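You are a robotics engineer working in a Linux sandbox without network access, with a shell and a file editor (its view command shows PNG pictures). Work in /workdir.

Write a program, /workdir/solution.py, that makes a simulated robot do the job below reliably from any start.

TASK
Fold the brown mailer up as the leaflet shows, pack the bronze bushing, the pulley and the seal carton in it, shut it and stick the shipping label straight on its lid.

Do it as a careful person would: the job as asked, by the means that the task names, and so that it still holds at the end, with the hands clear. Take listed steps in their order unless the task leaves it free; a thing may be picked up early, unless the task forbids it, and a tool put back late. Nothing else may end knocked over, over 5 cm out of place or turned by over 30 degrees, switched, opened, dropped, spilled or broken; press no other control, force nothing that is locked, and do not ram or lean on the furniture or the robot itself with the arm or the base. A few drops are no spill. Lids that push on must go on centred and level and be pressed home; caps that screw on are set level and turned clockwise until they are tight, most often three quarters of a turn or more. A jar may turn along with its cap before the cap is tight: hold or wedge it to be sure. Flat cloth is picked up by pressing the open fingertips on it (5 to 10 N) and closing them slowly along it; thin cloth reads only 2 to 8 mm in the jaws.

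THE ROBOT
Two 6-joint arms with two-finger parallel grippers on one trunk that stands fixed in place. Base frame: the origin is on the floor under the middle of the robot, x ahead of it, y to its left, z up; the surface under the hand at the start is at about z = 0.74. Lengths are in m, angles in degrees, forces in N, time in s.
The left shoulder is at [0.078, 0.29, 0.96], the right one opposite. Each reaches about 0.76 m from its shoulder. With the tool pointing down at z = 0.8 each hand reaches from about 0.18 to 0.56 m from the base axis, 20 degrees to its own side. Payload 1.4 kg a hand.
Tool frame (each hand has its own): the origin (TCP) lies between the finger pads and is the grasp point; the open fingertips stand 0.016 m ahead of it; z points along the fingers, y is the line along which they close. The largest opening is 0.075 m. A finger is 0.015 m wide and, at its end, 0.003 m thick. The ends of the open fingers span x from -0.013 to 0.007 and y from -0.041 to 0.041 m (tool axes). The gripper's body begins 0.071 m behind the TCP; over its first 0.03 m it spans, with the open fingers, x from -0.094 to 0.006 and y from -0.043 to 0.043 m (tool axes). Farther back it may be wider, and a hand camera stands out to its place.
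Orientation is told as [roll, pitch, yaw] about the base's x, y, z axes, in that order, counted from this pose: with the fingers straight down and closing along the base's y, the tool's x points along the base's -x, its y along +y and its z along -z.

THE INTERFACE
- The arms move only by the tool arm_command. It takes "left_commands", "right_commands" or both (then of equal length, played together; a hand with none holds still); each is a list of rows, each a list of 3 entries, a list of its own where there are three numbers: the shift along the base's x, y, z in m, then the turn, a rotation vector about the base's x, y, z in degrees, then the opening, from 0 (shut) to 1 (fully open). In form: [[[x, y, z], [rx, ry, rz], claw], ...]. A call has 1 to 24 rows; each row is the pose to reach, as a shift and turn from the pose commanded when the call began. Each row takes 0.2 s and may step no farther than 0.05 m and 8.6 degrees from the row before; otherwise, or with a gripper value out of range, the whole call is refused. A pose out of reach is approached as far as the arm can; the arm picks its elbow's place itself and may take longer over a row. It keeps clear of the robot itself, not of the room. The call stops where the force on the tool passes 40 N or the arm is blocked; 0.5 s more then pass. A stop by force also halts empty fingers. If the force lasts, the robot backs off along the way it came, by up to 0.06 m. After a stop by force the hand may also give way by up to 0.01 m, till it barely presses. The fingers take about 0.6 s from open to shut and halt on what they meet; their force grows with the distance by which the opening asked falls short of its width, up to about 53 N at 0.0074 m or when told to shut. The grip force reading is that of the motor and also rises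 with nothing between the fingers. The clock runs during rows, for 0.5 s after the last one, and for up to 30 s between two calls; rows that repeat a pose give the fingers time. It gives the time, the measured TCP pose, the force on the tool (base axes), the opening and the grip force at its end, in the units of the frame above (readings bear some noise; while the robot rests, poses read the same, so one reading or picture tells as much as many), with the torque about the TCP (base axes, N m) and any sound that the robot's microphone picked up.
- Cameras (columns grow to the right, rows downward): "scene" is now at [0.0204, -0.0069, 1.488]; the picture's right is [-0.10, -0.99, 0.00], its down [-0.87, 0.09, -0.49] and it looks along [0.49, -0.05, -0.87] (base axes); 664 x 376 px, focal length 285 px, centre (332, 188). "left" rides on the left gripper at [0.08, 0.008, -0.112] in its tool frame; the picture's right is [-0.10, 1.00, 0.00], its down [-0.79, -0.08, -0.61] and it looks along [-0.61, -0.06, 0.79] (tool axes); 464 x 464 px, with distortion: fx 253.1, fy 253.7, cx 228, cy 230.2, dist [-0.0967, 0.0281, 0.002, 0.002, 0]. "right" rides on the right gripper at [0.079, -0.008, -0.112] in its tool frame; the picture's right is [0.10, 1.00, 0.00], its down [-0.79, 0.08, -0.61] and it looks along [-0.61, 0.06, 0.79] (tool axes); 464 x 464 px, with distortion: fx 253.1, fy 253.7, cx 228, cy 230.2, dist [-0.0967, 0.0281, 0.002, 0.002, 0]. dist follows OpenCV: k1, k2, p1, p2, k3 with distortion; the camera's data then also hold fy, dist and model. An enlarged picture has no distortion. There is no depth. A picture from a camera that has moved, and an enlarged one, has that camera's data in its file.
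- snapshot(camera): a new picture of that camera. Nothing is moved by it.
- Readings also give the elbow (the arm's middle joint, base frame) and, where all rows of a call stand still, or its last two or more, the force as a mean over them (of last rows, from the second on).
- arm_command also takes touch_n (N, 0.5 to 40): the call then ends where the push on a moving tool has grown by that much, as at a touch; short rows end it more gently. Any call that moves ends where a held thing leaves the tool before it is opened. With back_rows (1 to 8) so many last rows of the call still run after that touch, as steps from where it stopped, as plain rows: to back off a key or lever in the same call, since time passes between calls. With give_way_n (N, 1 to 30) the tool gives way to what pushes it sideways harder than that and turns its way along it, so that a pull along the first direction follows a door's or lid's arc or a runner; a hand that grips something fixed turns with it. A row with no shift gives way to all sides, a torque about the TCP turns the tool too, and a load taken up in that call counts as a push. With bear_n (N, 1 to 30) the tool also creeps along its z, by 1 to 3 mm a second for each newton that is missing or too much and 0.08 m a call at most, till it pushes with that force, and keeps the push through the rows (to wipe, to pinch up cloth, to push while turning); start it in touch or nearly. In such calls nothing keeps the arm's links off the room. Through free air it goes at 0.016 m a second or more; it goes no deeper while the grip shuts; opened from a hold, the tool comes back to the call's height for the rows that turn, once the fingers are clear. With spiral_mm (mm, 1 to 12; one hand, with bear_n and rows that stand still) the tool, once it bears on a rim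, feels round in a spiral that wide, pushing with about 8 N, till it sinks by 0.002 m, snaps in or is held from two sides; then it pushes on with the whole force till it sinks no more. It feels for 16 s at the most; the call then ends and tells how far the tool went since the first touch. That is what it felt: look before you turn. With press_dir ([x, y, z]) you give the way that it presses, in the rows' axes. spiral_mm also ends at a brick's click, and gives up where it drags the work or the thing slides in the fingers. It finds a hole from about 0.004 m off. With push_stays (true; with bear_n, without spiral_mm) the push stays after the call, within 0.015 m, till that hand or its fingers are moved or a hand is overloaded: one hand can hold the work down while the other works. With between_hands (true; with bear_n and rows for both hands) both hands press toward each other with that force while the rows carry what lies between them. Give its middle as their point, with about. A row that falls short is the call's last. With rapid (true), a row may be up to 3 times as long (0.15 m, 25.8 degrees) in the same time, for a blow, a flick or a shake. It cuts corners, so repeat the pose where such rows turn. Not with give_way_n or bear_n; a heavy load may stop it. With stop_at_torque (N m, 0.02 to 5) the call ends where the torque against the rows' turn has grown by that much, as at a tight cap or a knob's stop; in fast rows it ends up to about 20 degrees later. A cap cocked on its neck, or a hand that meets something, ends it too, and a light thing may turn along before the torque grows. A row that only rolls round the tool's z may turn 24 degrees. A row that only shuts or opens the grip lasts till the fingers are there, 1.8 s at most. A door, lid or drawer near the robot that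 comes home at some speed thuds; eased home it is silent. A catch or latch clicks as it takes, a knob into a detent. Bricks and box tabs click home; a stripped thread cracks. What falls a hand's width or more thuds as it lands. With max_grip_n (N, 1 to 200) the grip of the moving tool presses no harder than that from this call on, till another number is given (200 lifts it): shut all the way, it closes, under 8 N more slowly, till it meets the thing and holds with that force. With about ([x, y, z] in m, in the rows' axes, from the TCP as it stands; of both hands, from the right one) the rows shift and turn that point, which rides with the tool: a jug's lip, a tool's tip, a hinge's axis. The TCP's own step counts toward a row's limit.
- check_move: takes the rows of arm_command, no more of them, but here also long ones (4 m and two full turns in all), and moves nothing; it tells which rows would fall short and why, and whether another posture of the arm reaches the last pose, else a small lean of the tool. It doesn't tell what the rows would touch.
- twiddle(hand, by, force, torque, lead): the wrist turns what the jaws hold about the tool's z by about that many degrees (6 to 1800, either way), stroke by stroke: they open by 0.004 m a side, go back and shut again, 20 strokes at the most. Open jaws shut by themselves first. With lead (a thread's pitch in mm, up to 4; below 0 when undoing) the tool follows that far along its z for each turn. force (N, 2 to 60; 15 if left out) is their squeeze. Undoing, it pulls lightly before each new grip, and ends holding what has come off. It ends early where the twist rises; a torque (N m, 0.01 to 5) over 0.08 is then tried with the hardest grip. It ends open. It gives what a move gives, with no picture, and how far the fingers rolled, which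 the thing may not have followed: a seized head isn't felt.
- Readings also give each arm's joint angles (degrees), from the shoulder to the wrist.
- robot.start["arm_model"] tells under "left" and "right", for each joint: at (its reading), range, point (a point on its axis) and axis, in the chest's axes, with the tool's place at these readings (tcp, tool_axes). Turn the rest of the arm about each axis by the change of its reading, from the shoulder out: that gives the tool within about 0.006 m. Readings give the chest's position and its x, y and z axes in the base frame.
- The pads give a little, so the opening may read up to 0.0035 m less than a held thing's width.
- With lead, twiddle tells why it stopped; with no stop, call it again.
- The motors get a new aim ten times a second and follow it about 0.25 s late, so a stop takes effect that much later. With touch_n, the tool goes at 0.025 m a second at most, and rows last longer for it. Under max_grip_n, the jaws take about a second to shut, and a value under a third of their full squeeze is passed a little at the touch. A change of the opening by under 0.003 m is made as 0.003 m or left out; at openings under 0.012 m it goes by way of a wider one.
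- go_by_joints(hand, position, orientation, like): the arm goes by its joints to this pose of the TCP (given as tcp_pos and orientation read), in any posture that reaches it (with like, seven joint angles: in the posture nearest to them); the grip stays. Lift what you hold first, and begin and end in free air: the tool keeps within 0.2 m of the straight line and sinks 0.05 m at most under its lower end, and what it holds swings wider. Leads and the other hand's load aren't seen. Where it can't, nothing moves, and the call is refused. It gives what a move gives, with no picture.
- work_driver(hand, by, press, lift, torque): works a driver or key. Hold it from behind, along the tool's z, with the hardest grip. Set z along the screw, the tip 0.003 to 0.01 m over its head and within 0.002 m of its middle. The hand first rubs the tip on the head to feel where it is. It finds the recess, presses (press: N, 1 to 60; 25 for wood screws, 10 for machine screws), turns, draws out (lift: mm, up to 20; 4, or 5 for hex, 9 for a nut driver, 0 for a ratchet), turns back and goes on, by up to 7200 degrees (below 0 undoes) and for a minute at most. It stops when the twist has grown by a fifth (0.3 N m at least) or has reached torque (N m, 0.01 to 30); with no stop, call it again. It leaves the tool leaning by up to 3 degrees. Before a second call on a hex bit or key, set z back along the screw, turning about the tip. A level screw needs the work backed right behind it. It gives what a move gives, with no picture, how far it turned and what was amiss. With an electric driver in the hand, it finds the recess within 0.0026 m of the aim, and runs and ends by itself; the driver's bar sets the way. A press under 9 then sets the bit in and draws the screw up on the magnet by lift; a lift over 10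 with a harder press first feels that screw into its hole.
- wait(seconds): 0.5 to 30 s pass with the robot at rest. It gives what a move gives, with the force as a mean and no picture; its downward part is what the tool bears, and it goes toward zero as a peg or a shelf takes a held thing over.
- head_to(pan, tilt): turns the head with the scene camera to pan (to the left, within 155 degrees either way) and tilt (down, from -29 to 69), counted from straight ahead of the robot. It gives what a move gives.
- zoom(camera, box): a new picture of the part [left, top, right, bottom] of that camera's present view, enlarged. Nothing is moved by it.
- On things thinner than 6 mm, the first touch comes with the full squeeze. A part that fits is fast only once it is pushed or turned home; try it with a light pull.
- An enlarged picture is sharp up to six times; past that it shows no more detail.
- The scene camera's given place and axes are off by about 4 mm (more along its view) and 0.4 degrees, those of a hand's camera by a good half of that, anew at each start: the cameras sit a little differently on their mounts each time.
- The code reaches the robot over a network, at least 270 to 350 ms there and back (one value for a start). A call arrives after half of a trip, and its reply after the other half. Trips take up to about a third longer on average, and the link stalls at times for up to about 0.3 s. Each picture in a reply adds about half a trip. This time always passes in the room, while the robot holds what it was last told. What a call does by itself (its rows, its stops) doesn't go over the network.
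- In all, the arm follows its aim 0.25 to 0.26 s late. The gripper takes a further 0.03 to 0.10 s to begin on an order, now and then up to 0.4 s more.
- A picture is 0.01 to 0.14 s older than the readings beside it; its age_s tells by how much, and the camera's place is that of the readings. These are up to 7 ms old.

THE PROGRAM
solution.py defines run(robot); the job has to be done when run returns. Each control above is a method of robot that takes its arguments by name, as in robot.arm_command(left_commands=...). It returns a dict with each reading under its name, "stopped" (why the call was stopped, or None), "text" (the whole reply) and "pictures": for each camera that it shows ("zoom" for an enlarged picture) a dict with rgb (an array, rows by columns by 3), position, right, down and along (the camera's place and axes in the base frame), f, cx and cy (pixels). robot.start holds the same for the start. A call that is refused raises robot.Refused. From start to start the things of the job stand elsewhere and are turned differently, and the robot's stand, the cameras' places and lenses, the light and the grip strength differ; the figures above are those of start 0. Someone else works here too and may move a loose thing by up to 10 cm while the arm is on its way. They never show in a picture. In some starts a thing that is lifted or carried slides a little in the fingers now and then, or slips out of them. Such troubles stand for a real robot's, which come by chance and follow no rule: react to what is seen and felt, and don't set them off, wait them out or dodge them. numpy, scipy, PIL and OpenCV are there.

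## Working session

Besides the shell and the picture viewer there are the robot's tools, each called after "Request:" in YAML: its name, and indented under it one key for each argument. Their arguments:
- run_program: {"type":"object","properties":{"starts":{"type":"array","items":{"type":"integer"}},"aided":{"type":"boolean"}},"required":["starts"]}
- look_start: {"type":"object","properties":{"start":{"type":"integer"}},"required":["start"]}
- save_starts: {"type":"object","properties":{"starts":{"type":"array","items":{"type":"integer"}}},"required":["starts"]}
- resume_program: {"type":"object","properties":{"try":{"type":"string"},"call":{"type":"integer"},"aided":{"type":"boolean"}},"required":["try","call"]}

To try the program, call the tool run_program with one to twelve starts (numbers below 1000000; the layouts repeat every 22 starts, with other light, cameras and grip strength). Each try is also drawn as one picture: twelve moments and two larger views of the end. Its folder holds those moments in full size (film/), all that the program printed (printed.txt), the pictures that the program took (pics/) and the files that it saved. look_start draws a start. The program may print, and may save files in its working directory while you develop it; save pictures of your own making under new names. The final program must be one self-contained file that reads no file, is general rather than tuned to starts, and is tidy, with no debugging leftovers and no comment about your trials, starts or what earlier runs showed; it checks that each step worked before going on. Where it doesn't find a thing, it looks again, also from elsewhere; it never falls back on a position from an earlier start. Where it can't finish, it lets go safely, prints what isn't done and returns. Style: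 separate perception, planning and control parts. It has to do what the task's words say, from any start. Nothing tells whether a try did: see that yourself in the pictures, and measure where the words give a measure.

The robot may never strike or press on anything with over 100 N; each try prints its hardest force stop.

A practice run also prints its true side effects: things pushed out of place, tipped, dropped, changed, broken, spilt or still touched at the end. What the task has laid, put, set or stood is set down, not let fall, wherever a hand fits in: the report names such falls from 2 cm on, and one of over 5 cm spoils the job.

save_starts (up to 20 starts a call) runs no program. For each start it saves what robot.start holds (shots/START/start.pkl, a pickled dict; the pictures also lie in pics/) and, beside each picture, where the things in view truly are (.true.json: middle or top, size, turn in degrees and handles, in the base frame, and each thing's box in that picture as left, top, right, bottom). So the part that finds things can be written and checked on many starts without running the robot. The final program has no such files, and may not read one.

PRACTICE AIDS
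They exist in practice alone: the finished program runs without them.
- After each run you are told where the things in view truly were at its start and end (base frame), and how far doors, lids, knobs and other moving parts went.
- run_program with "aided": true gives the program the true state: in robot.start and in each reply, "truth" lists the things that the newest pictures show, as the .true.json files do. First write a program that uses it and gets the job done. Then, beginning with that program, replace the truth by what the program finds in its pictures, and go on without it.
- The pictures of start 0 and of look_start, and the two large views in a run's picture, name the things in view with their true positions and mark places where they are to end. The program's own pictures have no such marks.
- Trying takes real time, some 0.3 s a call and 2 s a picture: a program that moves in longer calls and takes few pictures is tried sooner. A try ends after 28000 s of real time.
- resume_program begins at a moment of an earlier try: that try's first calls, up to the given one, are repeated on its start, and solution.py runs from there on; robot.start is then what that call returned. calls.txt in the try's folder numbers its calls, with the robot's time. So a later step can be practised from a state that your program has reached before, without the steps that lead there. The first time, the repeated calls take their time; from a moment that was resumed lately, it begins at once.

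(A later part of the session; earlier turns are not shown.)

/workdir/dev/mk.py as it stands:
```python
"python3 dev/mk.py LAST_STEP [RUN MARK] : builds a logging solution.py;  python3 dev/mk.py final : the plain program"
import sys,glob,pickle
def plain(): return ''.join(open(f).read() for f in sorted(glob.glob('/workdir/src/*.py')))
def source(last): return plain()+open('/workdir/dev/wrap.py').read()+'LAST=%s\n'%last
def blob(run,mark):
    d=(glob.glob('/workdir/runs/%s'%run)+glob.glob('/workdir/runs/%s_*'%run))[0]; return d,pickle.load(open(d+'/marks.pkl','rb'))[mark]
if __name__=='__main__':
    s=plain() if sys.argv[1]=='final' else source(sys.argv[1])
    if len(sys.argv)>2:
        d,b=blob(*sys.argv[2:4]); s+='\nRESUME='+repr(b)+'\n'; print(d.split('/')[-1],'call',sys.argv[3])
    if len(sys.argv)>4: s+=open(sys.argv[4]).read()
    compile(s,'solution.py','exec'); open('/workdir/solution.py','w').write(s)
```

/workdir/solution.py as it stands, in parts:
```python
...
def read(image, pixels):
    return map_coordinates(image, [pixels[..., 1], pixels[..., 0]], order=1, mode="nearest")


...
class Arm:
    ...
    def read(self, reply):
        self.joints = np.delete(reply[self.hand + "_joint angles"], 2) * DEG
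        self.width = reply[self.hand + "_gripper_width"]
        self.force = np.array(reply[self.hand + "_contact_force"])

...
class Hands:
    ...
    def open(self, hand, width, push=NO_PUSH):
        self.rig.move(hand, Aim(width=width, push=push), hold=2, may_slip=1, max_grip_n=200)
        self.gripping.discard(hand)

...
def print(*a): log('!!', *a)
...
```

```bash
cd /workdir && grep -n "def slots_for" -A75 src/64_folds.py; grep -n "def plan_carry" -A60 src/*.py | cut -d- -f2- | head -90
```

```text
495:def slots_for(belief, name):
496-    """Places in the box for a part: the carton in the middle, the round ones half way between it and the wings."""
497-    mailer, x = belief.mailer(), -5.0
498-    if name != CARTON:
499-        sign = 1 if name == PULLEY else -1
500-        edge = (sign * outline_in(mailer, CARTON, belief.things[CARTON])[:, 0]).max()
501-        x = sign * min((edge + CLEAR_X) / 2, CLEAR_X - 5 - radius_of(name) / MM)
502-    return [mailer.at(x, y, 2.8) for y in (0, 5, 10, 15)]
503-
504-
505-def sliding_touches(mailer, sighting, way):
506-    """Entry and stroke of a fingertip that presses on a part in the box and draws it some way."""
507-    top = sighting.place + 0.017 * UP
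508-    shift = mailer.way(*(way + 8 * unit(way))) * MM
509-    return [coming_to(Touch(top + 0.008 * UP, [mailer], -UP)), [Touch(top + share * shift, [mailer], -UP, 3.0) for share in (0, 0, 1)]]
510-
511-
512-LID_TOP = 66.0
513-LABEL_X = 20.0  # the label's middle lies so far to the right on the lid
514-LABEL_STRIP = 70 / 3  # the label bends in about so many mm
515-LABEL_CORNER = 27.0  # it is held so far off its middle line, on the side toward which the fingers widen
516-
517-
518-def label_grip(label, along, free, skew, lean, camera):
519-    """The grip on a label's near corner when a line across it lies flat and some length of it rises to the fingertips."""
520-    slope = turn(UP, label.yaw) @ turn((1, 0, 0), lean - 90)
521-    axes = tool_axes(slope @ [sin(skew), cos(skew), 0], camera * slope @ [cos(skew), -sin(skew), 0])
522-    return Aim(label.at((-camera * LABEL_CORNER * MM, along * MM, 0)) - free * MM * slope[:, 1], axes, 0.03)
523-
524-
525-def peeling(label, skew, lean, camera):
526-    """Aims that take the corner standing out of the feeder, shut on it, roll it up from the side and lift the label off."""
527-    take = label_grip(label, -22, 0, skew, lean, camera)
528-    shut = label_grip(label, LABEL_STRIP - 35, 10, skew, lean, camera)._replace(width=0.0)
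529-    pivot, roll = label.at((-camera * 13 * MM, 0, 0)), turn(turn(UP, label.yaw)[:, 1], camera * 22)
530-    rolled = Aim(pivot + roll @ (shut.tip - pivot), roll @ shut.axes, 0.0)
531-    return [drawn_back(take, 0.035), take, shut, rolled, raised(rolled, 0.014), raised(rolled, 0.028), raised(shut, 0.07)]
532-
533-
534-def label_place(mailer):
535-    return Sighting(mailer.at(LABEL_X, 0, LID_TOP), mailer.yaw, 1.0)
536-
537-
538-def laying(mailer, skew, lean, camera):
539-    """Aims that lay the label on the lid from its far edge on."""
540-    return [label_grip(label_place(mailer), 35 - n * LABEL_STRIP, 57 - n * LABEL_STRIP, skew, lean, camera)._replace(width=0.0) for n in range(3)]
541-
542-
543-def slipping_off(mailer, last):
544-    """Aims that draw the opened fingers off the laid label's near edge."""
545-    return [last._replace(tip=last.tip + mailer.way(*way), width=0.012) for way in ((0, -0.03, 0.016), (0.03, -0.03, 0.04))]
546-
547-
548-def dabs(planner, mailer):
549-    """Aims with which the left fingertips press the label on all over."""
550-    places = [mailer.at(LABEL_X + x, y, LID_TOP) for x, y in ((0, 0), (24, 22), (24, -2), (24, -25), (0, -25), (-24, -25), (-24, -2), (-24, 22))]
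551-    axes = planner.hold("left", places[1:2], 5, [mailer], None).axes
552-    return [Aim(tips_for(Touch(place, None, -UP), axes), axes, 0.0) for place in places]
553-
554-
555-def plan_label(planner, mailer):
556-    """The cost of the best way with the label, the aims that peel it off its feeder, and the skew, lean and camera side for laying it."""
557-    label, options, leans = planner.belief.things[LABEL], [], np.array([45, 52, 60])
558-    planner.target = LABEL
559-    for skew, camera in itertools.product((0, -8, 8, -16, 16, -24, 24), (1, -1)):
560-        takes = [peeling(label, skew, lean, camera) for lean in leans]
561-        take_cost, take = planner.choose("right", takes, [[mailer]] * len(takes[0]), None, (leans - 45) / 10)
562-        lays = [[raised(aim, 6 * MM) for aim in laying(mailer, skew, lean, camera)] for lean in leans]
563-        lays = [aims + slipping_off(mailer, aims[-1]) for aims in lays]
564-        lay_cost, lay = planner.choose("right", lays, [[mailer]] * 5, None, np.abs(leans - 52) / 10)
565-        options.append((min(take_cost + lay_cost + (skew / 12) ** 2, 1000), takes[take], (skew, leans[lay], camera)))
566-    planner.target = None
567-    return min(options, key=lambda option: option[0])
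568-
569-
570-def swivelled(mailer, degrees):
src/64_folds.py:468:def plan_carry(planner, name, places, opening):
469-    """How a part is taken and set down at one of some places."""
470-    yaw, options = planner.belief.things[name].yaw, []
471-    ways = [(0.04, (yaw, yaw + 180)), (0.05, (yaw - 90, yaw + 90))] if name == CARTON else [(2 * radius_of(name), range(0, 360, 15))]
472-    for width, headings in ways:
473-        take_cost, take = plan_take(planner, name, headings)
474-        put_cost, put = plan_put(planner, name, take, places, width + opening)
475-        options.append((take_cost + put_cost, "left", Carry(take, put, width)))
476-    return best_option(options)[1]
477-
478-
479-def outline_in(mailer, name, sighting):
480-    """The upper outline of a part in the mailer's frame, in mm."""
481-    shape = SHAPES[name]
482-    return (sighting.at(shape[shape[:, 2] > 0.01]) - mailer.origin) @ mailer.axes / MM
483-
484-
485-def is_inside(mailer, sighting):
486-    return (np.abs((sighting.place - mailer.origin) @ mailer.axes)[:2] < [0.08, 0.045]).all()
487-
488-
489-def way_from_flaps(mailer, name, sighting):
490-    """How far a part in the box has to go, in mm of the box's frame, to be out of the way of the lid's flaps."""
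491-    (left, front, _), (right, _, _) = (end(outline_in(mailer, name, sighting), axis=0) for end in (np.min, np.max))
492-    return np.array([max(-CLEAR_X - left, 0) + min(CLEAR_X - right, 0), max(CLEAR_Y - front, 0), 0])
493-
494-
495-def slots_for(belief, name):
496-    """Places in the box for a part: the carton in the middle, the round ones half way between it and the wings."""
497-    mailer, x = belief.mailer(), -5.0
498-    if name != CARTON:
499-        sign = 1 if name == PULLEY else -1
500-        edge = (sign * outline_in(mailer, CARTON, belief.things[CARTON])[:, 0]).max()
501-        x = sign * min((edge + CLEAR_X) / 2, CLEAR_X - 5 - radius_of(name) / MM)
502-    return [mailer.at(x, y, 2.8) for y in (0, 5, 10, 15)]
503-
504-
505-def sliding_touches(mailer, sighting, way):
506-    """Entry and stroke of a fingertip that presses on a part in the box and draws it some way."""
507-    top = sighting.place + 0.017 * UP
508-    shift = mailer.way(*(way + 8 * unit(way))) * MM
509-    return [coming_to(Touch(top + 0.008 * UP, [mailer], -UP)), [Touch(top + share * shift, [mailer], -UP, 3.0) for share in (0, 0, 1)]]
510-
511-
512-LID_TOP = 66.0
513-LABEL_X = 20.0  # the label's middle lies so far to the right on the lid
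514-LABEL_STRIP = 70 / 3  # the label bends in about so many mm
515-LABEL_CORNER = 27.0  # it is held so far off its middle line, on the side toward which the fingers widen
516-
517-
518-def label_grip(label, along, free, skew, lean, camera):
519-    """The grip on a label's near corner when a line across it lies flat and some length of it rises to the fingertips."""
520-    slope = turn(UP, label.yaw) @ turn((1, 0, 0), lean - 90)
521-    axes = tool_axes(slope @ [sin(skew), cos(skew), 0], camera * slope @ [cos(skew), -sin(skew), 0])
522-    return Aim(label.at((-camera * LABEL_CORNER * MM, along * MM, 0)) - free * MM * slope[:, 1], axes, 0.03)
523-
524-
525-def peeling(label, skew, lean, camera):
526-    """Aims that take the corner standing out of the feeder, shut on it, roll it up from the side and lift the label off."""
527-    take = label_grip(label, -22, 0, skew, lean, camera)
528-    shut = label_grip(label, LABEL_STRIP - 35, 10, skew, lean, camera)._replace(width=0.0)
```

```bash
cd /workdir && python3 dev/mk.py final && wc solution.py && python3 -m pyflakes solution.py 2>&1 | head; python3 - <<'E'
import ast,re,collections
s=open('/workdir/solution.py').read()
t=ast.parse(s)
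names=collections.Counter()
for n in ast.walk(t):
    if isinstance(n,ast.Name) and isinstance(n.ctx,ast.Load): names[n.id]+=1
    elif isinstance(n,ast.Attribute) and isinstance(n.ctx,ast.Load): names[n.attr]+=1
    elif isinstance(n,ast.keyword) and n.arg: names['kw:'+n.arg]+=1
for n in ast.walk(t):
    if isinstance(n,(ast.FunctionDef,ast.ClassDef)) and not names[n.name] and not n.name.startswith('__'): print('unused def',n.name,n.lineno)
    if isinstance(n,ast.Attribute) and isinstance(n.ctx,ast.Store) and not names[n.attr]: print('unused attr',n.attr,n.lineno)
    if isinstance(n,ast.AnnAssign) and not names[n.target.id]: print('unused field',n.target.id,n.lineno)
    if isinstance(n,(ast.Import,ast.ImportFrom)):
        for a in n.names:
            if not names[(a.asname or a.name).split('.')[0]]: print('unused import',a.name)
for n in t.body:
    if isinstance(n,ast.Assign):
        for x in ast.walk(n):
            if isinstance(x,ast.Name) and isinstance(x.ctx,ast.Store) and not names[x.id]: print('unused const',x.id,n.lineno)
for f in ast.walk(t):
    if isinstance(f,ast.FunctionDef):
        loads={x.id for x in ast.walk(f) if isinstance(x,ast.Name) and isinstance(x.ctx,ast.Load)}
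        for a in f.args.args+f.args.kwonlyargs:
            if a.arg not in loads and a.arg!='self': print('unused arg',f.name,a.arg,f.lineno)
        for x in ast.walk(f):
            if isinstance(x,ast.Name) and isinstance(x.ctx,ast.Store) and x.id not in loads and x.id!='_': print('unused local',f.name,x.id,x.lineno)
print(max(map(len,s.splitlines())), sum(len(l)>140 for l in s.splitlines()))
E
grep -n -E "open\(|pickle|truth|print\(|time\.|import " solution.py | cut -c1-170
```

```text
  3402  20370 171282 solution.py
python3.13: No module named pyflakes
unused def run 3391
unused const BOTTOM_X 78
162 22
2:import contextlib
3:import copy
4:import itertools
5:import re
6:from typing import NamedTuple
8:import cv2
9:import numpy as np
10:from scipy.ndimage import map_coordinates, maximum_filter1d, minimum_filter1d
11:from scipy.optimize import minimize
12:from scipy.sparse.csgraph import dijkstra
13:from scipy.spatial.distance import cdist
14:from scipy.spatial.transform import Rotation
2685:    def open(self, hand, width, push=NO_PUSH):
2692:        self.open(hand, width)
2713:                    self.open(hand, min(self.arms[hand].width + 0.015, JAW_SPAN))
2768:            print(f"Trouble with {goal}: {trouble}")
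3057:        hands.open(side, 0.03)
3109:            hands.open(hand, 0.02)
3253:        self.hands.open("left", rig.arms["left"].width + (0.009 if height > 0.05 else 0.025))
3374:        hands.open("right", 0.012)
3400:            print(f"Stopped: {trouble}. Not done: {', '.join(name for name, _ in steps[number:])}.")
3402:    print("The mailer is folded, packed, shut and labelled.")
```

```bash
cd /workdir && cat src/10_base.py src/20_arm.py
```

```text
"""Fold the mailer, pack it, shut it and label it."""
import contextlib
import copy
import itertools
import re
from typing import NamedTuple

import cv2
import numpy as np
from scipy.ndimage import map_coordinates, maximum_filter1d, minimum_filter1d
from scipy.optimize import minimize
from scipy.sparse.csgraph import dijkstra
from scipy.spatial.distance import cdist
from scipy.spatial.transform import Rotation

# ======================================================================================
# Geometry
# ======================================================================================

DEG = np.pi / 180
MM = 1e-3
TABLE_Z = 0.74
UP = np.array([0.0, 0.0, 1.0])
HANDS = ("left", "right")


class Failure(Exception):
    """A step of the job could not be done."""


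def sin(degrees):
    return np.sin(degrees * DEG)


def cos(degrees):
    return np.cos(degrees * DEG)


def wrap(degrees):
    return (degrees + 180) % 360 - 180


def unit(vector):
    vector = np.array(vector, float)
    return vector / np.linalg.norm(vector)


def exp_rot(rotation_vector):
    return cv2.Rodrigues(np.array(rotation_vector, float))[0]


def log_rot(matrix):
    return Rotation.from_matrix(matrix).as_rotvec()


def turn(axis, degrees):
    return exp_rot(unit(axis) * degrees * DEG)


def tool_axes(along, camera_side):
    """Axes of a tool whose fingers point along one direction, its camera toward another."""
    z = unit(along)
    x = unit(np.array(camera_side, float) - z * (z @ camera_side))
    return np.column_stack([x, np.cross(z, x), z])


def other(hand):
    return "right" if hand == "left" else "left"


# ======================================================================================
# The mailer: flat panels joined by creases
#
# Its own frame lies under the middle of the bottom: X to the right, Y toward the lid.
# ======================================================================================

CARD = 2.8 * MM
BOTTOM_X, BOTTOM_Y = 93.2, 51.7  # half sizes of the bottom, crease to crease, in mm


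class Panel:
    def __init__(self, parent, pivot, axis, outline, mirror=(1, 1), slots=()):
        scale = np.array(mirror) * MM
        self.parent = parent
        self.pivot = np.r_[pivot * scale, CARD / 2]
        self.axis = np.array([axis[0] * mirror[1], axis[1] * mirror[0], 0.0])
        self.outline = np.array(outline) * scale
        self.slots = [np.array(slot) * scale for slot in slots]
        hull = cv2.convexHull((self.outline / MM).astype(np.float32))[:, 0] * MM
        self.hull_normals = outward_normals(hull)
        self.hull_offsets = (self.hull_normals * hull).sum(1)

    def depth_inside(self, points):
        """How far points of the flat blank lie inside this panel (negative outside)."""
        return (self.hull_offsets - points @ self.hull_normals.T).min(-1)


def outward_normals(polygon):
    sides = np.roll(polygon, -1, 0) - polygon
    normals = sides[:, ::-1] * [1, -1] / np.linalg.norm(sides, axis=1)[:, None]
    return normals * np.sign((normals * (polygon - polygon.mean(0))).sum())


def symmetric(half, mirror=(-1, 1)):
    return list(half) + [(x * mirror[0], y * mirror[1]) for x, y in half[::-1]]


def make_panels():
    slots = [[(s * x, y) for x, y in symmetric([(85, 10.8), (89.7, 10.8)], (1, -1))] for s in (1, -1)]
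    wall = [(91.2, 51.7), (91.2, 114.6)]
    notch = [(11, 114.6), (9.5, 109.1), (5.5, 105.1)]
    tuck = [(78, 214.2), (78, 249), (75, 260), (67, 268.5), (56, 271.8)]
    ear = [(90, 55), (134.5, 55), (138.3, 59), (138.3, 97), (114, 111.3), (90, 113.3)]
    wing = [(82, 117.7), (94, 119.5), (107, 127), (120.5, 138.7), (136.7, 159.5), (136.7, 189.5), (82, 208.6)]
    outer = symmetric([(93.2, 51.7), (99, 53.3), (157.7, 53.3)], (1, -1))
    top = symmetric([(156.3, 49.2), (163, 49.2)], (1, -1))
    inner = symmetric([(163, 49.2), (225.6, 46.2)], (1, -1))
    along_x, along_y = (1, 0), (0, -1)
    panels = {
        "bottom": Panel(None, (0, 0), along_x, symmetric([(93.2, -51.7), (93.2, 51.7)]), slots=slots),
        "front wall": Panel("bottom", (0, 51.7), along_x, symmetric(wall + notch), (1, -1)),
        "back wall": Panel("bottom", (0, 51.7), along_x, symmetric(wall)),
        "lid": Panel("back wall", (0, 114.6), along_x, symmetric([(83.3, 114.6), (83.3, 215.3)])),
        "tuck flap": Panel("lid", (0, 214.2), along_x, symmetric(tuck)),
    }
    for side, s in (("left", -1), ("right", 1)):
        panels[side + " front ear"] = Panel("front wall", (90, 0), along_y, ear, (s, -1))
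        panels[side + " back ear"] = Panel("back wall", (90, 0), along_y, ear, (s, 1))
        panels[side + " outer wall"] = Panel("bottom", (93.2, 0), along_y, outer, (s, 1))
        panels[side + " wall top"] = Panel(side + " outer wall", (156.3, 0), along_y, top, (s, 1))
        panels[side + " inner wall"] = Panel(side + " wall top", (163, 0), along_y, inner, (s, 1))
        panels[side + " lid wing"] = Panel("lid", (82, 0), along_y, wing, (s, 1))
    return panels


PANELS = make_panels()
NAMES = list(PANELS)
CREASES = NAMES[1:]


def lineage(name):
    """The creases that move a panel."""
    return [] if name == "bottom" else lineage(PANELS[name].parent) + [name]


MOVED_BY = np.array([[crease in lineage(name) for crease in CREASES] for name in NAMES], float)


def sample_cut_edges(step=4 * MM):
    """Points on the cut edges of the flat blank: panel numbers, places, outward normals."""
    samples = []
    for number, (name, panel) in enumerate(PANELS.items()):
        joined = [p for n, p in PANELS.items() if p.parent == name or n == panel.parent]
        for polygon, sign in [(panel.outline, 1)] + [(slot, -1) for slot in panel.slots]:
            normals = sign * outward_normals(polygon)
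            for a, b, normal in zip(polygon, np.roll(polygon, -1, 0), normals):
                count = int(np.linalg.norm(b - a) / step)
                for point in a + np.outer((np.arange(count) + 0.5) / max(count, 1), b - a):
                    if sign < 0 or all(p.depth_inside(point + normal * MM) < -0.3 * MM for p in joined):
                        samples.append((number, np.r_[point, CARD / 2], np.r_[normal, 0]))
    return [np.array(column) for column in zip(*samples)]


EDGE_PANEL, EDGE_POINT, EDGE_NORMAL = sample_cut_edges()


class Mailer:
    """The mailer at one place with given fold angles."""

    def __init__(self, placement, angles):
        self.placement, self.origin = np.array(placement), np.array(placement[:3], float)
        self.yaw = wrap(placement[5] / DEG)
        self.axes = turn(UP, self.yaw)
        self.angles = dict(zip(CREASES, np.array(angles) / DEG))
        frames = {"bottom": (self.axes @ exp_rot([*placement[3:5], 0]), self.origin)}
        for name, angle in zip(CREASES, angles):
            panel = PANELS[name]
            rotation, shift = frames[panel.parent]
            fold = exp_rot(panel.axis * angle)
            frames[name] = (rotation @ fold, rotation @ (panel.pivot - fold @ panel.pivot) + shift)
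        self.frames = frames
        self.rotations = np.array([frames[name][0] for name in NAMES])
        self.shifts = np.array([frames[name][1] for name in NAMES])

    def folded(self, angles):
        """The same mailer with some creases at other angles."""
        return Mailer(self.placement, [angles.get(name, self.angles[name]) * DEG for name in CREASES])

    def moved(self, place, yaw):
        """The same mailer elsewhere."""
        return Mailer([*place, *self.placement[2:5], yaw * DEG], [self.angles[name] * DEG for name in CREASES])

    def at(self, x, y, z):
        """A place given in mm in the mailer's frame."""
        return self.origin + self.axes @ [x * MM, y * MM, z * MM]

    def way(self, x, y, z):
        """A direction given in the mailer's frame."""
        return self.axes @ np.array([x, y, z], float)

    def tool(self, wrist_side, camera_side):
        """Axes of a tool whose wrist and camera lie in these directions from its fingertips."""
        return tool_axes(-self.way(*wrist_side), self.way(*camera_side))

    def on_panel(self, name, x, y, z=0.0):
        """Where a place of the flat blank (in mm, z from the card's middle) is now."""
        rotation, shift = self.frames[name]
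        return rotation @ [x * MM, y * MM, z * MM + CARD / 2] + shift

    def face(self, name):
        """The normal of a panel's inner face, which is the way it goes when folded."""
        return self.frames[name][0][:, 2]

    def distance(self, points, names=NAMES):
        """How far points are from the card."""
        nearest = np.full(points.shape[:-1], np.inf)
        for name in names:
            rotation, shift = self.frames[name]
            local = (points - shift) @ rotation
            height = np.abs(local[..., 2] - CARD / 2) - CARD / 2
            near = height < np.minimum(nearest, 0.06)
            beside = np.maximum(-PANELS[name].depth_inside(local[near][:, :2]), 0)
            nearest[near] = np.minimum(nearest[near], np.hypot(beside, np.maximum(height[near], 0)))
        return nearest

    def pierced(self, starts, ends, names=NAMES):
        """How deep straight rods go through the card."""
        deepest = np.zeros(starts.shape[:-1])
        for name in names:
            rotation, shift = self.frames[name]
            a, b = (starts - shift) @ rotation, (ends - shift) @ rotation
            through = (a[..., 2] - CARD / 2) * (b[..., 2] - CARD / 2) < 0
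            a, b = a[through] - [0, 0, CARD / 2], b[through] - [0, 0, CARD / 2]
            crossing = a + (b - a) * (a[:, 2:] / (a[:, 2:] - b[:, 2:]))
            depth = np.minimum(PANELS[name].depth_inside(crossing[:, :2]), np.minimum(np.abs(a[:, 2]), np.abs(b[:, 2])))
            deepest[through] = np.maximum(deepest[through], depth)
        return deepest

    def first_hit(self, eye, targets, skip=None):
        """For rays from the eye through the targets: the nearest panel and its distance (1 = target)."""
        nearest, hit = np.full(len(targets), np.inf), np.full(len(targets), -1)
        for number, name in enumerate(NAMES):
            rotation, shift = self.frames[name]
            start, rays = (eye - shift) @ rotation, (targets - eye) @ rotation
            face = CARD if start[2] > CARD / 2 else 0.0
            reach = (face - start[2]) / np.where(np.abs(rays[:, 2]) < 1e-9, 1e-9, rays[:, 2])
            inside = PANELS[name].depth_inside(start[:2] + reach[:, None] * rays[:, :2]) > 0
            closer = inside & (reach > 0) & (reach < nearest) & (number != skip)
            nearest[closer], hit[closer] = reach[closer], number
        return hit, nearest


# ======================================================================================
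# The arms: kinematics, errors of the readings, room taken up
# ======================================================================================

FINGERTIP = np.array([0.0, 0.0, 0.016])
JAW_SPAN = 0.075
HAND_CAMERA = np.array([0.08, 0.0, -0.112])
DOWN = np.diag([-1.0, 1.0, -1.0])
SERVO_STIFFNESS = np.array([80.0, 80.0, 80.0, 10.0, 10.0, 10.0])  # N m per radian
JOINT_FRICTION = np.array([0.12, 0.15, 0.2, 0.5, 0.45, 0.55]) * DEG  # lag of a moving joint
LOAD_FRICTION = np.array([0, 0.105, 0.1, 0.5, 0.9, 0]) * DEG  # more lag for each N m that it bears
WRIST_DELAY = np.array([0, 0, 0, 0.6, 0.6, 0.6])  # rows by which a joint trails the shoulder

UPPER_ARM, FOREARM, FOREARM_BEND, WRIST_LINK = 0.264, np.hypot(0.245, 0.06), np.arctan2(0.06, 0.245), 0.074
WRIST_CENTRE = np.array([-0.044, 0.0, -0.1824])  # from the fingertips, along the tool's axes


def fill_finger():
    """Balls (x, y, z, radius in mm, from the fingertip) that fill one finger."""
    balls = []
    for depth, radius in ((1.5, 1.5), (5, 2.2), (10, 3), (17, 4), (26, 5.3), (37, 7.3), (51, 9.8), (68, 12.5)):
        back = np.interp(depth, [0, 9, 16, 36, 54, 64, 68], [-4, -10, -19, -37, -55, -75, -95])
        balls += [(x, radius, -depth, radius) for x in np.linspace(7 - radius, back + radius, 4 if depth < 60 else 5)]
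    return np.array(balls)


FINGER_BALLS = MM * fill_finger()
BODY_BALLS = MM * np.array(
    [(x, y, -94, 14) for x in range(-83, 0, 19) for y in (-33, -11, 11, 33)]
    + [(-44, 0, z, 31) for z in (-116, -141, -166, -191)]
    + [(x, 0, -136, 10) for x in (0, 20, 40, 58)]
    + [(80, 0, -134, 20)]
)


FINGER_RODS = MM * np.array([[(6, 1, 0), (6, 20, -68)], [(0, 1, 0), (-70, 20, -68)], [(0, 0, -68), (-44, 0, -190)]])


def hand_rods(width):
    """Lines inside the fingers and the hand: their starts and their ends."""
    finger = FINGER_RODS[:2] + [0, width / 2, 0]
    return np.swapaxes(np.vstack([finger, finger * [1, -1, 1], FINGER_RODS[2:]]), 0, 1)


def hand_balls(width):
    finger = FINGER_BALLS + [0, width / 2, 0, 0]
    return np.vstack([finger, finger * [1, -1, 1, 1], BODY_BALLS])


def carried(balls, tips, axes):
    """Balls of the tool's frame at one pose or at many."""
    centres = balls[:, :3] @ np.swapaxes(axes, -1, -2) + tips[..., None, :]
    return np.concatenate([centres, np.broadcast_to(balls[:, 3:], centres.shape[:-1] + (1,))], -1)


class Chain:
    """The six joints of one arm."""

    def __init__(self, hand):
        self.side = 1 if hand == "left" else -1
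        y, mirror = 0.3 * self.side, -self.side
        self.base = np.array([0.06, y, TABLE_Z])
        self.zero = np.radians([0, 0, 90, 90, 90, 0])
        self.limits = np.radians([[-148, 173], [-88, 118], [20, 175], [-88, 88], [2, 178], [-118, 118]])
        self.points = np.array(
            [[0.06, y, 0.919], [0.08, y, 0.96], [0.08, y, 1.224], [0.325, y, 1.284], [0.3645, y, 1.21], [0.325, y, 1.1747]]
        )
        self.axes = np.array([[0, 0, mirror], [0, 1, 0], [0, 1, 0], [0, 1, 0], [-mirror, 0, 0], [0, 0, -mirror]], float)
        self.tcp = np.array([0.281, y, 1.0436])

    def forward(self, joints):
        """TCP, tool axes, and a point and the direction of each joint's axis."""
        rotation, shift, points, axes = np.eye(3), np.zeros(3), [], []
        for point, axis, angle in zip(self.points, self.axes, joints - self.zero):
            points.append(rotation @ point + shift)
            axes.append(rotation @ axis)
            step = exp_rot(axis * angle)
            rotation, shift = rotation @ step, rotation @ (point - step @ point) + shift
        return rotation @ self.tcp + shift, rotation @ DOWN, np.array(points), np.array(axes)

    def tip(self, joints):
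        tcp, rotation = self.forward(joints)[:2]
        return tcp + rotation @ FINGERTIP, rotation

    def tips(self, joints):
        """The fingertips' poses for many postures at once."""
        angles = (joints - self.zero) * [-self.side, 1, 1, 1, self.side, self.side]
        wrist = Rotation.from_euler("ZYX", np.c_[angles[:, 0], angles[:, 1:4].sum(1), angles[:, 4]])
        axes = (wrist * Rotation.from_rotvec(angles[:, 5:] * UP)).as_matrix() @ DOWN
        return self.link_balls(joints)[:, 1, :3] - axes @ WRIST_CENTRE, axes

    def solve(self, tips, axes):
        """Joint angles that put the fingertips' middle at one pose or at many; NaN where it is too far."""
        wrist = tips + axes @ WRIST_CENTRE - self.base
        heading = np.arctan2(wrist[..., 1], wrist[..., 0])
        rotation = axes @ DOWN
        c, s = np.cos(heading)[..., None], np.sin(heading)[..., None]
        ahead, left = c * rotation[..., 0, :] + s * rotation[..., 1, :], c * rotation[..., 1, :] - s * rotation[..., 0, :]
        pitch = np.arctan2(ahead[..., 2], rotation[..., 2, 2])
        out = np.hypot(wrist[..., 0], wrist[..., 1]) - 0.02 + WRIST_LINK * np.sin(pitch)
        up = wrist[..., 2] + TABLE_Z - 0.96 + WRIST_LINK * np.cos(pitch)
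        cosine = (out ** 2 + up ** 2 - UPPER_ARM ** 2 - FOREARM ** 2) / (2 * UPPER_ARM * FOREARM)
        bend = np.arccos(np.where(np.abs(cosine) < 1, cosine, np.nan))
        shoulder = np.arctan2(out, up) - np.arctan2(FOREARM * np.sin(bend), UPPER_ARM + FOREARM * np.cos(bend))
        elbow = bend + FOREARM_BEND
        return np.stack([
            -self.side * heading, shoulder, elbow, pitch - shoulder - elbow + np.pi,
            np.pi / 2 - self.side * np.arcsin(np.clip(left[..., 2], -1, 1)), self.side * np.arctan2(left[..., 0], left[..., 1]),
        ], -1)

    def margin(self, joints):
        """Degrees left to the nearest joint limit."""
        return np.nan_to_num(np.minimum(joints - self.limits[:, 0], self.limits[:, 1] - joints).min(-1) / DEG, nan=-90)

    def weight_torques(self, joints):
        tcp, rotation, points, axes = self.forward(joints)
        centres = [points[1:3].mean(0), points[2:4].mean(0), points[4], points[5], tcp - rotation @ [0.04, 0, 0.09]]
        masses = np.array([1.3, 1.0, 0.45, 0.35, 0.7])
        torques = np.zeros(6)
        for j in range(1, 6):
            lever = masses[j - 1:] @ (np.array(centres[j - 1:]) - points[j])
            torques[j] = 9.81 * (axes[j][1] * lever[0] - axes[j][0] * lever[1])
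        return torques

    def tip_slopes(self, joints):
        """The fingertips' shift for each joint's turn, one row a joint."""
        tcp, rotation, points, axes = self.forward(joints)
        return np.cross(axes, tcp + rotation @ FINGERTIP - points)

    def push_torques(self, joints, force):
        return self.tip_slopes(joints) @ force

    def friction(self, joints):
        return JOINT_FRICTION + LOAD_FRICTION * np.abs(self.weight_torques(joints))

    def link_balls(self, joints):
        """Balls (x, y, z, radius) that fill the links, for one posture or for many."""
        heading = -self.side * joints[..., :1]

        def along(angle):
            return np.concatenate([np.sin(angle) * np.cos(heading), np.sin(angle) * np.sin(heading), np.cos(angle)], -1)

        pitch = joints[..., 1:4].sum(-1, keepdims=True) - np.pi
        shoulder = self.base + 0.22 * UP + 0.02 * along(0 * pitch + np.pi / 2)
        elbow = shoulder + UPPER_ARM * along(joints[..., 1:2])
        wrist = elbow + FOREARM * along(joints[..., 1:2] + joints[..., 2:3] - FOREARM_BEND)
        centre = wrist - WRIST_LINK * along(pitch)
        motor = centre + 0.04 * along(pitch + np.pi / 2)
        links = ((motor, centre, 0.04, 2), (wrist, motor, 0.042, 3), (elbow, wrist, 0.045, 7), (shoulder, elbow, 0.045, 5))
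        return np.concatenate([
            np.concatenate([np.linspace(a, b, count, axis=-2), np.full(a.shape[:-1] + (count, 1), radius)], -1)
            for a, b, radius, count in links
        ], -2)

    def balls(self, joints, width):
        """Balls that fill the whole arm: the fingers first, then the hand and the links."""
        return np.vstack([carried(hand_balls(width), *self.tip(joints)), self.link_balls(joints)])


CHAINS = {hand: Chain(hand) for hand in HANDS}


def gaps(balls, others):
    """How far each ball is from the nearest of some others."""
    flat = balls.reshape(-1, 4)
    return ((cdist(flat[:, :3], others[:, :3]) - others[:, 3]).min(1) - flat[:, 3]).reshape(balls.shape[:-1])


def gap_between(balls, others):
    return gaps(balls, others).min()
```

```bash
cd /workdir && python3 - <<'E'
import ast,tokenize,io
s=open('/workdir/solution.py').read()
for tok in tokenize.generate_tokens(io.StringIO(s).readline):
    if tok.type==tokenize.COMMENT and tok.start[0]>425 and '====' not in tok.string: print(tok.start[0],tok.string[:130])
E
grep -n -i -E "trial|start [0-9]|earlier|debug|todo|hack|tuned|seen in|was found|used to" solution.py | cut -c1-200; grep -n "BOTTOM_Y\|Carry" solution.py | cut -c1-160; awk 'length>150{print FILENAME": "FNR": "length}' src/*.py
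```

```text
476 # red that is cut off is made up from green and blue
532 # by camera
533 # creases that have been bent and that nothing holds
534 # the mailer at the last look
536 # sightings of what stands on the table or in the mailer, by name
657 # pixels per metre
1007 # from the middle of the label that it offers
1110 # Control: moving the fingertips to true poses with soft arms
1149 # which way each joint last slid, -1 to 1
1157 # whether a stop has left the robot's command to this arm uncertain
1399 # Perception in action: taking the pictures that the estimate needs
1547 # Planning: where the work is done
1592 # a stretched arm reads less truly
1656 # the middle of the flat blank's outline
1773 # Planning: attitudes and ways of the hands
1780 # the shapes that the mailer may have by then
1781 # the way in which the fingertips face the card
1783 # how far the tool is drawn back along its length
1784 # the only tool axes allowed
1841 # the thing that a hand is to come close to
2009 # Planning: the folds
2010 #
2011 # Card springs back about half way, so every crease is bent nearly flat onto itself.
2012 # Places on the card are given in mm of the flat blank.
2055 # spots on the crease, the way to the flap's edge, the flap's length
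2107 # near the hand that holds the blank, so that it does not turn
2357 # of those below, the ones in which an open lid pulls the box forward
2423 # Planning: the parts and the label
2426 # the wings and the tuck flap come down beyond these lines
2427 # of the fingertips: the bushing is taken above its flange
2451 # a corner of the pads is lowest, and their middle meets the part's
2518 # the label's middle lies so far to the right on the lid
2519 # the label bends in about so many mm
2520 # it is held so far off its middle line, on the side toward which the fingers widen
2592 # Control: what the hands do
2600 # the hand that holds the work still
2601 # a hand that must not let go, come what may
2700 # with the wrist away from the other arm
2729 # The job, step by step
2740 # sightings of things that a hand's camera did not bear out
2741 # for each flap, how the jaws are tilted as they press beside it
2742 # how the right hand holds the label, while it does
2805 # ---------------------------------------------------------------------- finding things
2835 # ---------------------------------------------------------------------- moving the mailer
2896 # ---------------------------------------------------------------------- folding
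3159 # ---------------------------------------------------------------------- the parts
3207 # a low view tells little of the distance
3240 # the fingers may be stuck on the table
3256 # ---------------------------------------------------------------------- the lid and the label
949:    def candidates(self, earlier):
950:        """States near the expected one and near an earlier one, or else wherever the mailer has gone; the best first."""
951:        options = [self.climb(self.expected), self.climb(earlier)]
953:            options += [self.climb(self.relocated(start), (12, 5, 30, 12, 5, 2)) for start in (self.expected, earlier)]
1504:        return mean[:ANGLES.stop], sum(2 * matched - seen for matched, seen in matches.values())
1598:        novelty = [min(np.linalg.norm((joints - seen) * [1, 1, 1, 1, 1.5, 0.5]) for seen in visited) for joints, _ in options]
78:BOTTOM_X, BOTTOM_Y = 93.2, 51.7  # half sizes of the bottom, crease to crease, in mm
964:    rows, rim = np.arange(-66, 45, 0.5), -BOTTOM_Y - 1
2116:        edge = -BOTTOM_Y - 63 * cos(start)
2139:        place = shape.on_panel(wall, x, SIGN[end] * (BOTTOM_Y + height), -1.4 * way)
2155:        return SIGN[side] * (90 + out), SIGN[end] * (BOTTOM_Y + up)
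2264:    return Aim(mailer.at(x, -BOTTOM_Y, 40), mailer.tool((sin(lean), 0, cos(lean)), (camera, 0, 0)), 0.04, push)
2287:    force = 10.0 if mailer.at(0, -BOTTOM_Y, 0)[0] > planner.belief.table.front else 2.0
2411:    return [coming_to(Touch(mailer.at(SIGN[hand] * 25, SIGN[end] * (BOTTOM_Y + 5), 35), shapes, mailer.way(0, -SIGN[end], 0)))]
2430:class Carry(NamedTuple):
2480:        options.append((take_cost + put_cost, "left", Carry(take, put, width)))
2586:        return Touch(shape.at(72, -BOTTOM_Y - 3 - gap, 35), [shape], shape.way(0, 1, 0))
src/62_strokes.py: 123: 155
src/64_folds.py: 67: 156
src/64_folds.py: 243: 159
src/64_folds.py: 338: 162
```

```bash
cd /workdir && cat src/55_eyes.py src/66_hands.py; grep -n "def nudge_touches" -A16 src/64_folds.py
```

```text
# ======================================================================================
# Perception in action: taking the pictures that the estimate needs
# ======================================================================================

HEAD_TILT = 56.0


class Eyes:
    def __init__(self, rig, belief):
        self.rig, self.belief = rig, belief
        self.overview = None

    def survey(self, pan=0.0, tilt=HEAD_TILT):
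        self.rig.turn_head(pan, tilt)
        self.overview = self.rig.view("scene")
        return self.overview

    def view_of(self, points, margin):
        """An enlarged picture of the scene that holds some points and a margin round them."""
        camera = self.belief.camera(self.overview)[0]
        pixels, border = camera.project(points), margin * camera.scale_at(points.mean(0))
        size = np.array([camera.width, camera.height])
        return self.rig.view("scene", np.r_[np.clip(pixels.min(0) - border, 0, size - 20), np.clip(pixels.max(0) + border, 20, size)])

    def fit_flat(self, view, start=None, reaches=(8, 5, 3, 2)):
        """Take a view of the flat blank into the estimate if its edges fit."""
        mean, cov, matches = fit_edges(self.belief, [view], start, reaches)
        if match_share(matches) < 0.6:
            return False
        self.belief.mean, self.belief.cov, self.belief.seen = mean, cov, mean[:ANGLES.stop].copy()
        return True

    def find_flat_blank(self):
        for pan, tilt in ((0, HEAD_TILT), (0, HEAD_TILT + 6), (12, HEAD_TILT), (-12, HEAD_TILT)):
            centre = search_flat_blank(self.belief, self.survey(pan, tilt))[1]
            view = self.view_of(np.array([[*centre, TABLE_Z]]), 0.27)
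            self.belief.expect_place(0.02, 5, *search_flat_blank(self.belief, view)[1:])
            if self.fit_flat(view):
                self.belief.colours["scene"] = colours_round_blank(self.belief, view)
                self.belief.table = Table(self.belief, self.overview)
                return
        raise Failure("the flat mailer was not found")

    def calibrate_with(self, hand):
        """Learn an arm's errors from its camera's view of the flat blank. Returns the colours seen, or None."""
        view = self.rig.view(hand)
        if self.fit_flat(view, align_hand_view(self.belief, view), (5, 3, 2)):
            return colours_round_blank(self.belief, view)
        return None

    def look(self, polish=True):
        """Bring the estimate of the mailer up to date."""
        belief = self.belief
        for crease, spread in zip(CREASES, belief.spread()[ANGLES] / DEG):
            if crease in belief.springy:
                belief.expect_fold(crease, max(spread, 5))
        for margin in (0.03, 0.13, 0.05):
            belief.expect_place(0.01, 3)
            view = self.view_of(np.vstack([corners_of(belief.mailer(state)) for state in (belief.mean, belief.seen)]), margin)
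            search = ShapeSearch(belief, view)
            state = self.best_fit(search, polish)
            misfit = search.misfit(state)
            if misfit < 400 and search.camera.shows(search.camera.project(corners_of(belief.mailer(state))), 0).all():
                break
            belief.mean[:ANGLES.stop] = state
            belief.expect({crease: None for crease in belief.springy})
        mailer = belief.mailer(state)
        if mailer.angles["lid"] > 25 and min(mailer.angles[side + " inner wall"] for side in HANDS) > 80:
            wings = {side + " lid wing": 92 for side in HANDS}
            state = np.r_[state[PLACEMENT], [*mailer.folded({**wings, **lid_seen(mailer, view, search.camera)}).angles.values()] * np.array(DEG)]
        belief.trust(state, 0.01, 3, 2)
        belief.seen = state
        if misfit > 4000:
            raise Failure("the mailer does not look as it should")

    def best_fit(self, search, polish):
        """The state that explains a view best, out of those that its silhouette and its edges suggest."""
        view, (best, second, *_) = search.view, search.candidates(self.belief.seen)

        def chosen(fits):
            return max(fits, key=lambda fit: search.fine_score(fit[0]) + 10 * fit[1])[0]

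        fits = [self.fitted(view, best, 4), self.fitted(view, np.r_[best[PLACEMENT], self.belief.mean[ANGLES]], 6, (10, 7, 5, 3, 2))]
        if polish:
            fits += [self.fitted(view, search.polished(state), 1.5) for state, _ in fits] + [self.fitted(view, second, 4)]
            fits += [self.fitted(view, search.ears_sought(chosen(fits)), 2)]
        return chosen(fits)

    def glance(self):
        """Bring the mailer's place up to date; hands may hide or bend parts of it."""
        belief = self.belief
        for margin in (0.03, 0.13):
            near = copy.deepcopy(belief)
            near.trust(belief.mean[:ANGLES.stop], 0.01, 3, 2)
            view = self.view_of(corners_of(belief.mailer()), margin)
            state = self.fitted(view, ShapeSearch(near, view).candidates(belief.seen)[0], 2)[0]
            moved = np.linalg.norm(state[:2] - belief.mean[:2])
            belief.mean[PLACEMENT] = belief.seen[PLACEMENT] = state[PLACEMENT]
            if moved < margin:
                return

    def fitted(self, view, state, folds, reaches=(5, 3, 2)):
        """A state of the mailer, refined by its edges, and how many more samples of them fit than do not."""
        near = copy.deepcopy(self.belief)
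        near.trust(state, 0.003, 1, folds)
        mean, _, matches = fit_edges(near, [view], None, reaches)
        return mean[:ANGLES.stop], sum(2 * matched - seen for matched, seen in matches.values())

    def spot(self, name, near, reach=0.05):
        """A close look at a thing that should be near a place."""
        view = self.view_of(near[None], reach + 0.06)
        sighting = find_thing(name, self.belief, view, near, reach)
        return facing_feeder(sighting, self.belief, view) if name == LABEL and near[2] > FEEDER_TOP - MM else sighting

    def find(self, name):
        """Seek a thing where it was, then all over the table, then also with the head turned."""
        belief = self.belief
        height, side = (FEEDER_TOP, -1) if name == LABEL else (TABLE_Z, 1)

        def guesses():
            if name in belief.things:
                yield belief.things[name].place
            for pan in (0, 25 * side):
                if pan:
                    self.survey(pan)
                for y in (0.35 * side, 0.0, -0.35 * side):
                    zone = np.array([(belief.table.front + belief.table.back) / 2, y, height])
                    yield find_thing(name, belief, self.view_of(zone[None], 0.26), zone, 0.34).place

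        pose, sightings = self.overview, []
        for near in guesses():
            sightings.append(self.spot(name, near))
            if sightings[-1].quality > 0.6:
                break
        if self.overview is not pose:
            self.survey()
        sighting = max(sightings, key=lambda sighting: sighting.quality)
        if sighting.quality < 0.35:
            raise Failure(f"the {name} was not found")
        belief.things[name] = sighting
        return sighting

    def sight_from(self, hand, name, near, reach):
        """A thing as a hand's camera sees it, or None."""
        sighting = find_thing(name, self.belief, self.rig.view(hand), near, reach)
        return sighting if sighting.quality > 0.5 else None


# ======================================================================================
# Control: what the hands do
# ======================================================================================


class Hands:
    def __init__(self, rig, planner):
        self.rig, self.planner, self.arms = rig, planner, rig.arms
        self.gripping = set()
        self.holder = None  # the hand that holds the work still
        self.keeping = None  # a hand that must not let go, come what may

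    def travel(self, hand, aim, hold=0):
        self.rig.swing({hand: self.planner.route(hand, aim, hand in self.gripping)}, hold)

    def retire(self):
        """Take both hands out of the picture, the one that held the work last."""
        for hand in sorted(HANDS, key=lambda hand: hand == self.holder):
            if np.linalg.norm(self.arms[hand].aim().tip - rest_aim(hand).tip) > 0.03:
                self.travel(hand, rest_aim(hand))
            if self.arms[hand].adrift:
                self.rig.resync(hand)
        self.holder = None

    def enter(self, hand, aims):
        """Travel to the first aim and go on through the others to the last, which is next to the card."""
        self.travel(hand, aims[0])
        if len(aims) > 2:
            self.rig.move(hand, *aims[1:-1])
        self.rig.approach(hand, aims[-1])

    def follow(self, hand, aims, stride=1, limit=0.02, step=10 * MM, blocked=np.inf, offset=NO_PUSH):
        """Go through aims, taking out after every few what the soft arm has lagged. Returns the last correction."""
        for start in range(0, len(aims), stride):
            part = aims[start:start + stride]
            self.rig.move(hand, *[aim._replace(tip=aim.tip + offset) for aim in part], step=step, hold=1, may_slip=3)
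            lag = part[-1].tip - self.arms[hand].pose()[0]
            if np.linalg.norm(lag) > blocked:
                raise Failure(f"the {hand} hand is held up")
            offset = offset + 0.7 * lag
            offset = offset * min(1, limit / max(np.linalg.norm(offset), 1e-9))
        return offset

    def press_to(self, hand, aim, way):
        """Push on along a way till the fingertips have got as far as an aim."""
        beyond = 0.0
        for _ in range(4):
            lag = (aim.tip - self.arms[hand].pose()[0]) @ way
            if lag < 1.5 * MM or beyond > 0.02:
                return
            beyond += lag
            self.rig.move(hand, aim._replace(tip=aim.tip + beyond * way), step=4 * MM, hold=2)

    def retrace(self, hand, aims, away=None):
        """Go back through aims without pushing, then away, by default along the tool."""
        aims = [aim._replace(push=NO_PUSH) for aim in aims[::-1]]
        self.rig.move(hand, *aims, step=12 * MM, hold=1)
        self.withdraw(hand, -0.06 * aims[-1].axes[:, 2] if away is None else away)

    def withdraw(self, hand, way, *first):
        """After some first aims, go as much of a way as the arm's reach allows."""
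        aim = self.arms[hand].aim()
        shares = [share for share in (1, 0.8, 0.6, 0.4, 0.2) if self.arms[hand].joints_for(aim.tip + share * way, aim.axes) is not None]
        self.rig.move(hand, *first, Aim(aim.tip + max(shares, default=0) * way))

    def hover(self, hand, aim):
        self.travel(hand, clear_of(aim))

    def hold_down(self, hand, aim, force):
        self.holder = hand
        self.rig.move(hand, raised(aim, 7 * MM), hold=1)
        self.rig.move(hand, aim, Aim(push=-force * UP), step=4 * MM, hold=1)

    def relax(self, hand):
        """Stop pushing, and stay where the fingertips have got to."""
        self.rig.move(hand, Aim(self.arms[hand].pose()[0]), hold=2, may_slip=3)

    def ease(self, hand):
        """Take the sideways strain out of a hand that presses on something, so that it drags nothing as it leaves."""
        arm = self.arms[hand]
        aim = arm.aim()
        tip, axes = arm.pose()
        return [Aim(tip, axes, None, aim.push), Aim(tip, axes, None, aim.push), Aim(), Aim(tip + 8 * MM * UP)]

    def let_go(self, hand):
        aim = self.arms[hand].aim()
        self.withdraw(hand, clear_of(aim).tip - aim.tip, *self.ease(hand))

    def grip(self, hand, force, width=0.0, push=NO_PUSH):
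        """Shut the fingers with a force. Returns their opening."""
        self.gripping.add(hand)
        self.rig.move(hand, Aim(width=width, push=push), hold=8, max_grip_n=force)
        return self.arms[hand].width

    def open(self, hand, width, push=NO_PUSH):
        self.rig.move(hand, Aim(width=width, push=push), hold=2, may_slip=1, max_grip_n=200)
        self.gripping.discard(hand)

    def release(self, hand, width=0.04):
        """Stop pushing, open the fingers and draw them back."""
        self.relax(hand)
        self.open(hand, width)
        self.withdraw(hand, -0.06 * self.arms[hand].aim().axes[:, 2])

    def back_out(self, hand):
        """Get a hand clear of the work from wherever it has come to be. Returns whether it could be moved."""
        aim = Aim(*self.arms[hand].pose())
        if aim.tip[2] > TABLE_Z + 0.2:
            return True
        aside = aim._replace(axes=turn([SIGN[hand], 0, 0], 12) @ aim.axes)  # with the wrist away from the other arm
        for way in ([raised(drawn_back(aim, 0.06), 0.015)], [raised(aim, 0.05)], [aside, raised(aside, 0.07)]):
            with contextlib.suppress(Failure):
                self.rig.move(hand, aim, *way, hold=1)
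                return True
        return False

    def recover(self):
        """Let go and bring both arms to rest after a move has gone wrong."""
        order, stuck = sorted(HANDS, key=lambda hand: hand == self.holder), []
        for hand in order:
            if hand in self.gripping and hand != self.keeping:
                with contextlib.suppress(Failure):
                    self.open(hand, min(self.arms[hand].width + 0.015, JAW_SPAN))
            if not self.back_out(hand):
                stuck.append(hand)
        for hand in stuck:
            self.back_out(hand)
        for hand in order:
            for _ in range(3):
                try:
                    self.travel(hand, rest_aim(hand), hold=2)
                    self.rig.resync(hand)
                    break
                except Failure:
                    self.back_out(hand)
126:def nudge_touches(mailer, end, x, height, goal):
127-    """Entry and push that set the front or the back wall at an angle; friction then holds it there."""
128-    wall = end + " wall"
129-    start = mailer.angles[wall]
130-    way = np.sign(goal - start)
131-
132-    def touch(angle, force=0.0):
133-        shape = mailer.folded({wall: angle})
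134-        place = shape.on_panel(wall, x, SIGN[end] * (BOTTOM_Y + height), -1.4 * way)
135-        return Touch(place, [shape if way * (angle - start) > 0 else mailer], way * shape.face(wall), force)
136-
137-    return [coming_to(touch(start - 14 * way), 0.05), [touch(start), touch((start + goal) / 2), touch(goal, 1.0)]]
138-
139-
140-def ear_touches(mailer, side, end):
141-    """Entry, swing and over-bending of an ear.
142-
```

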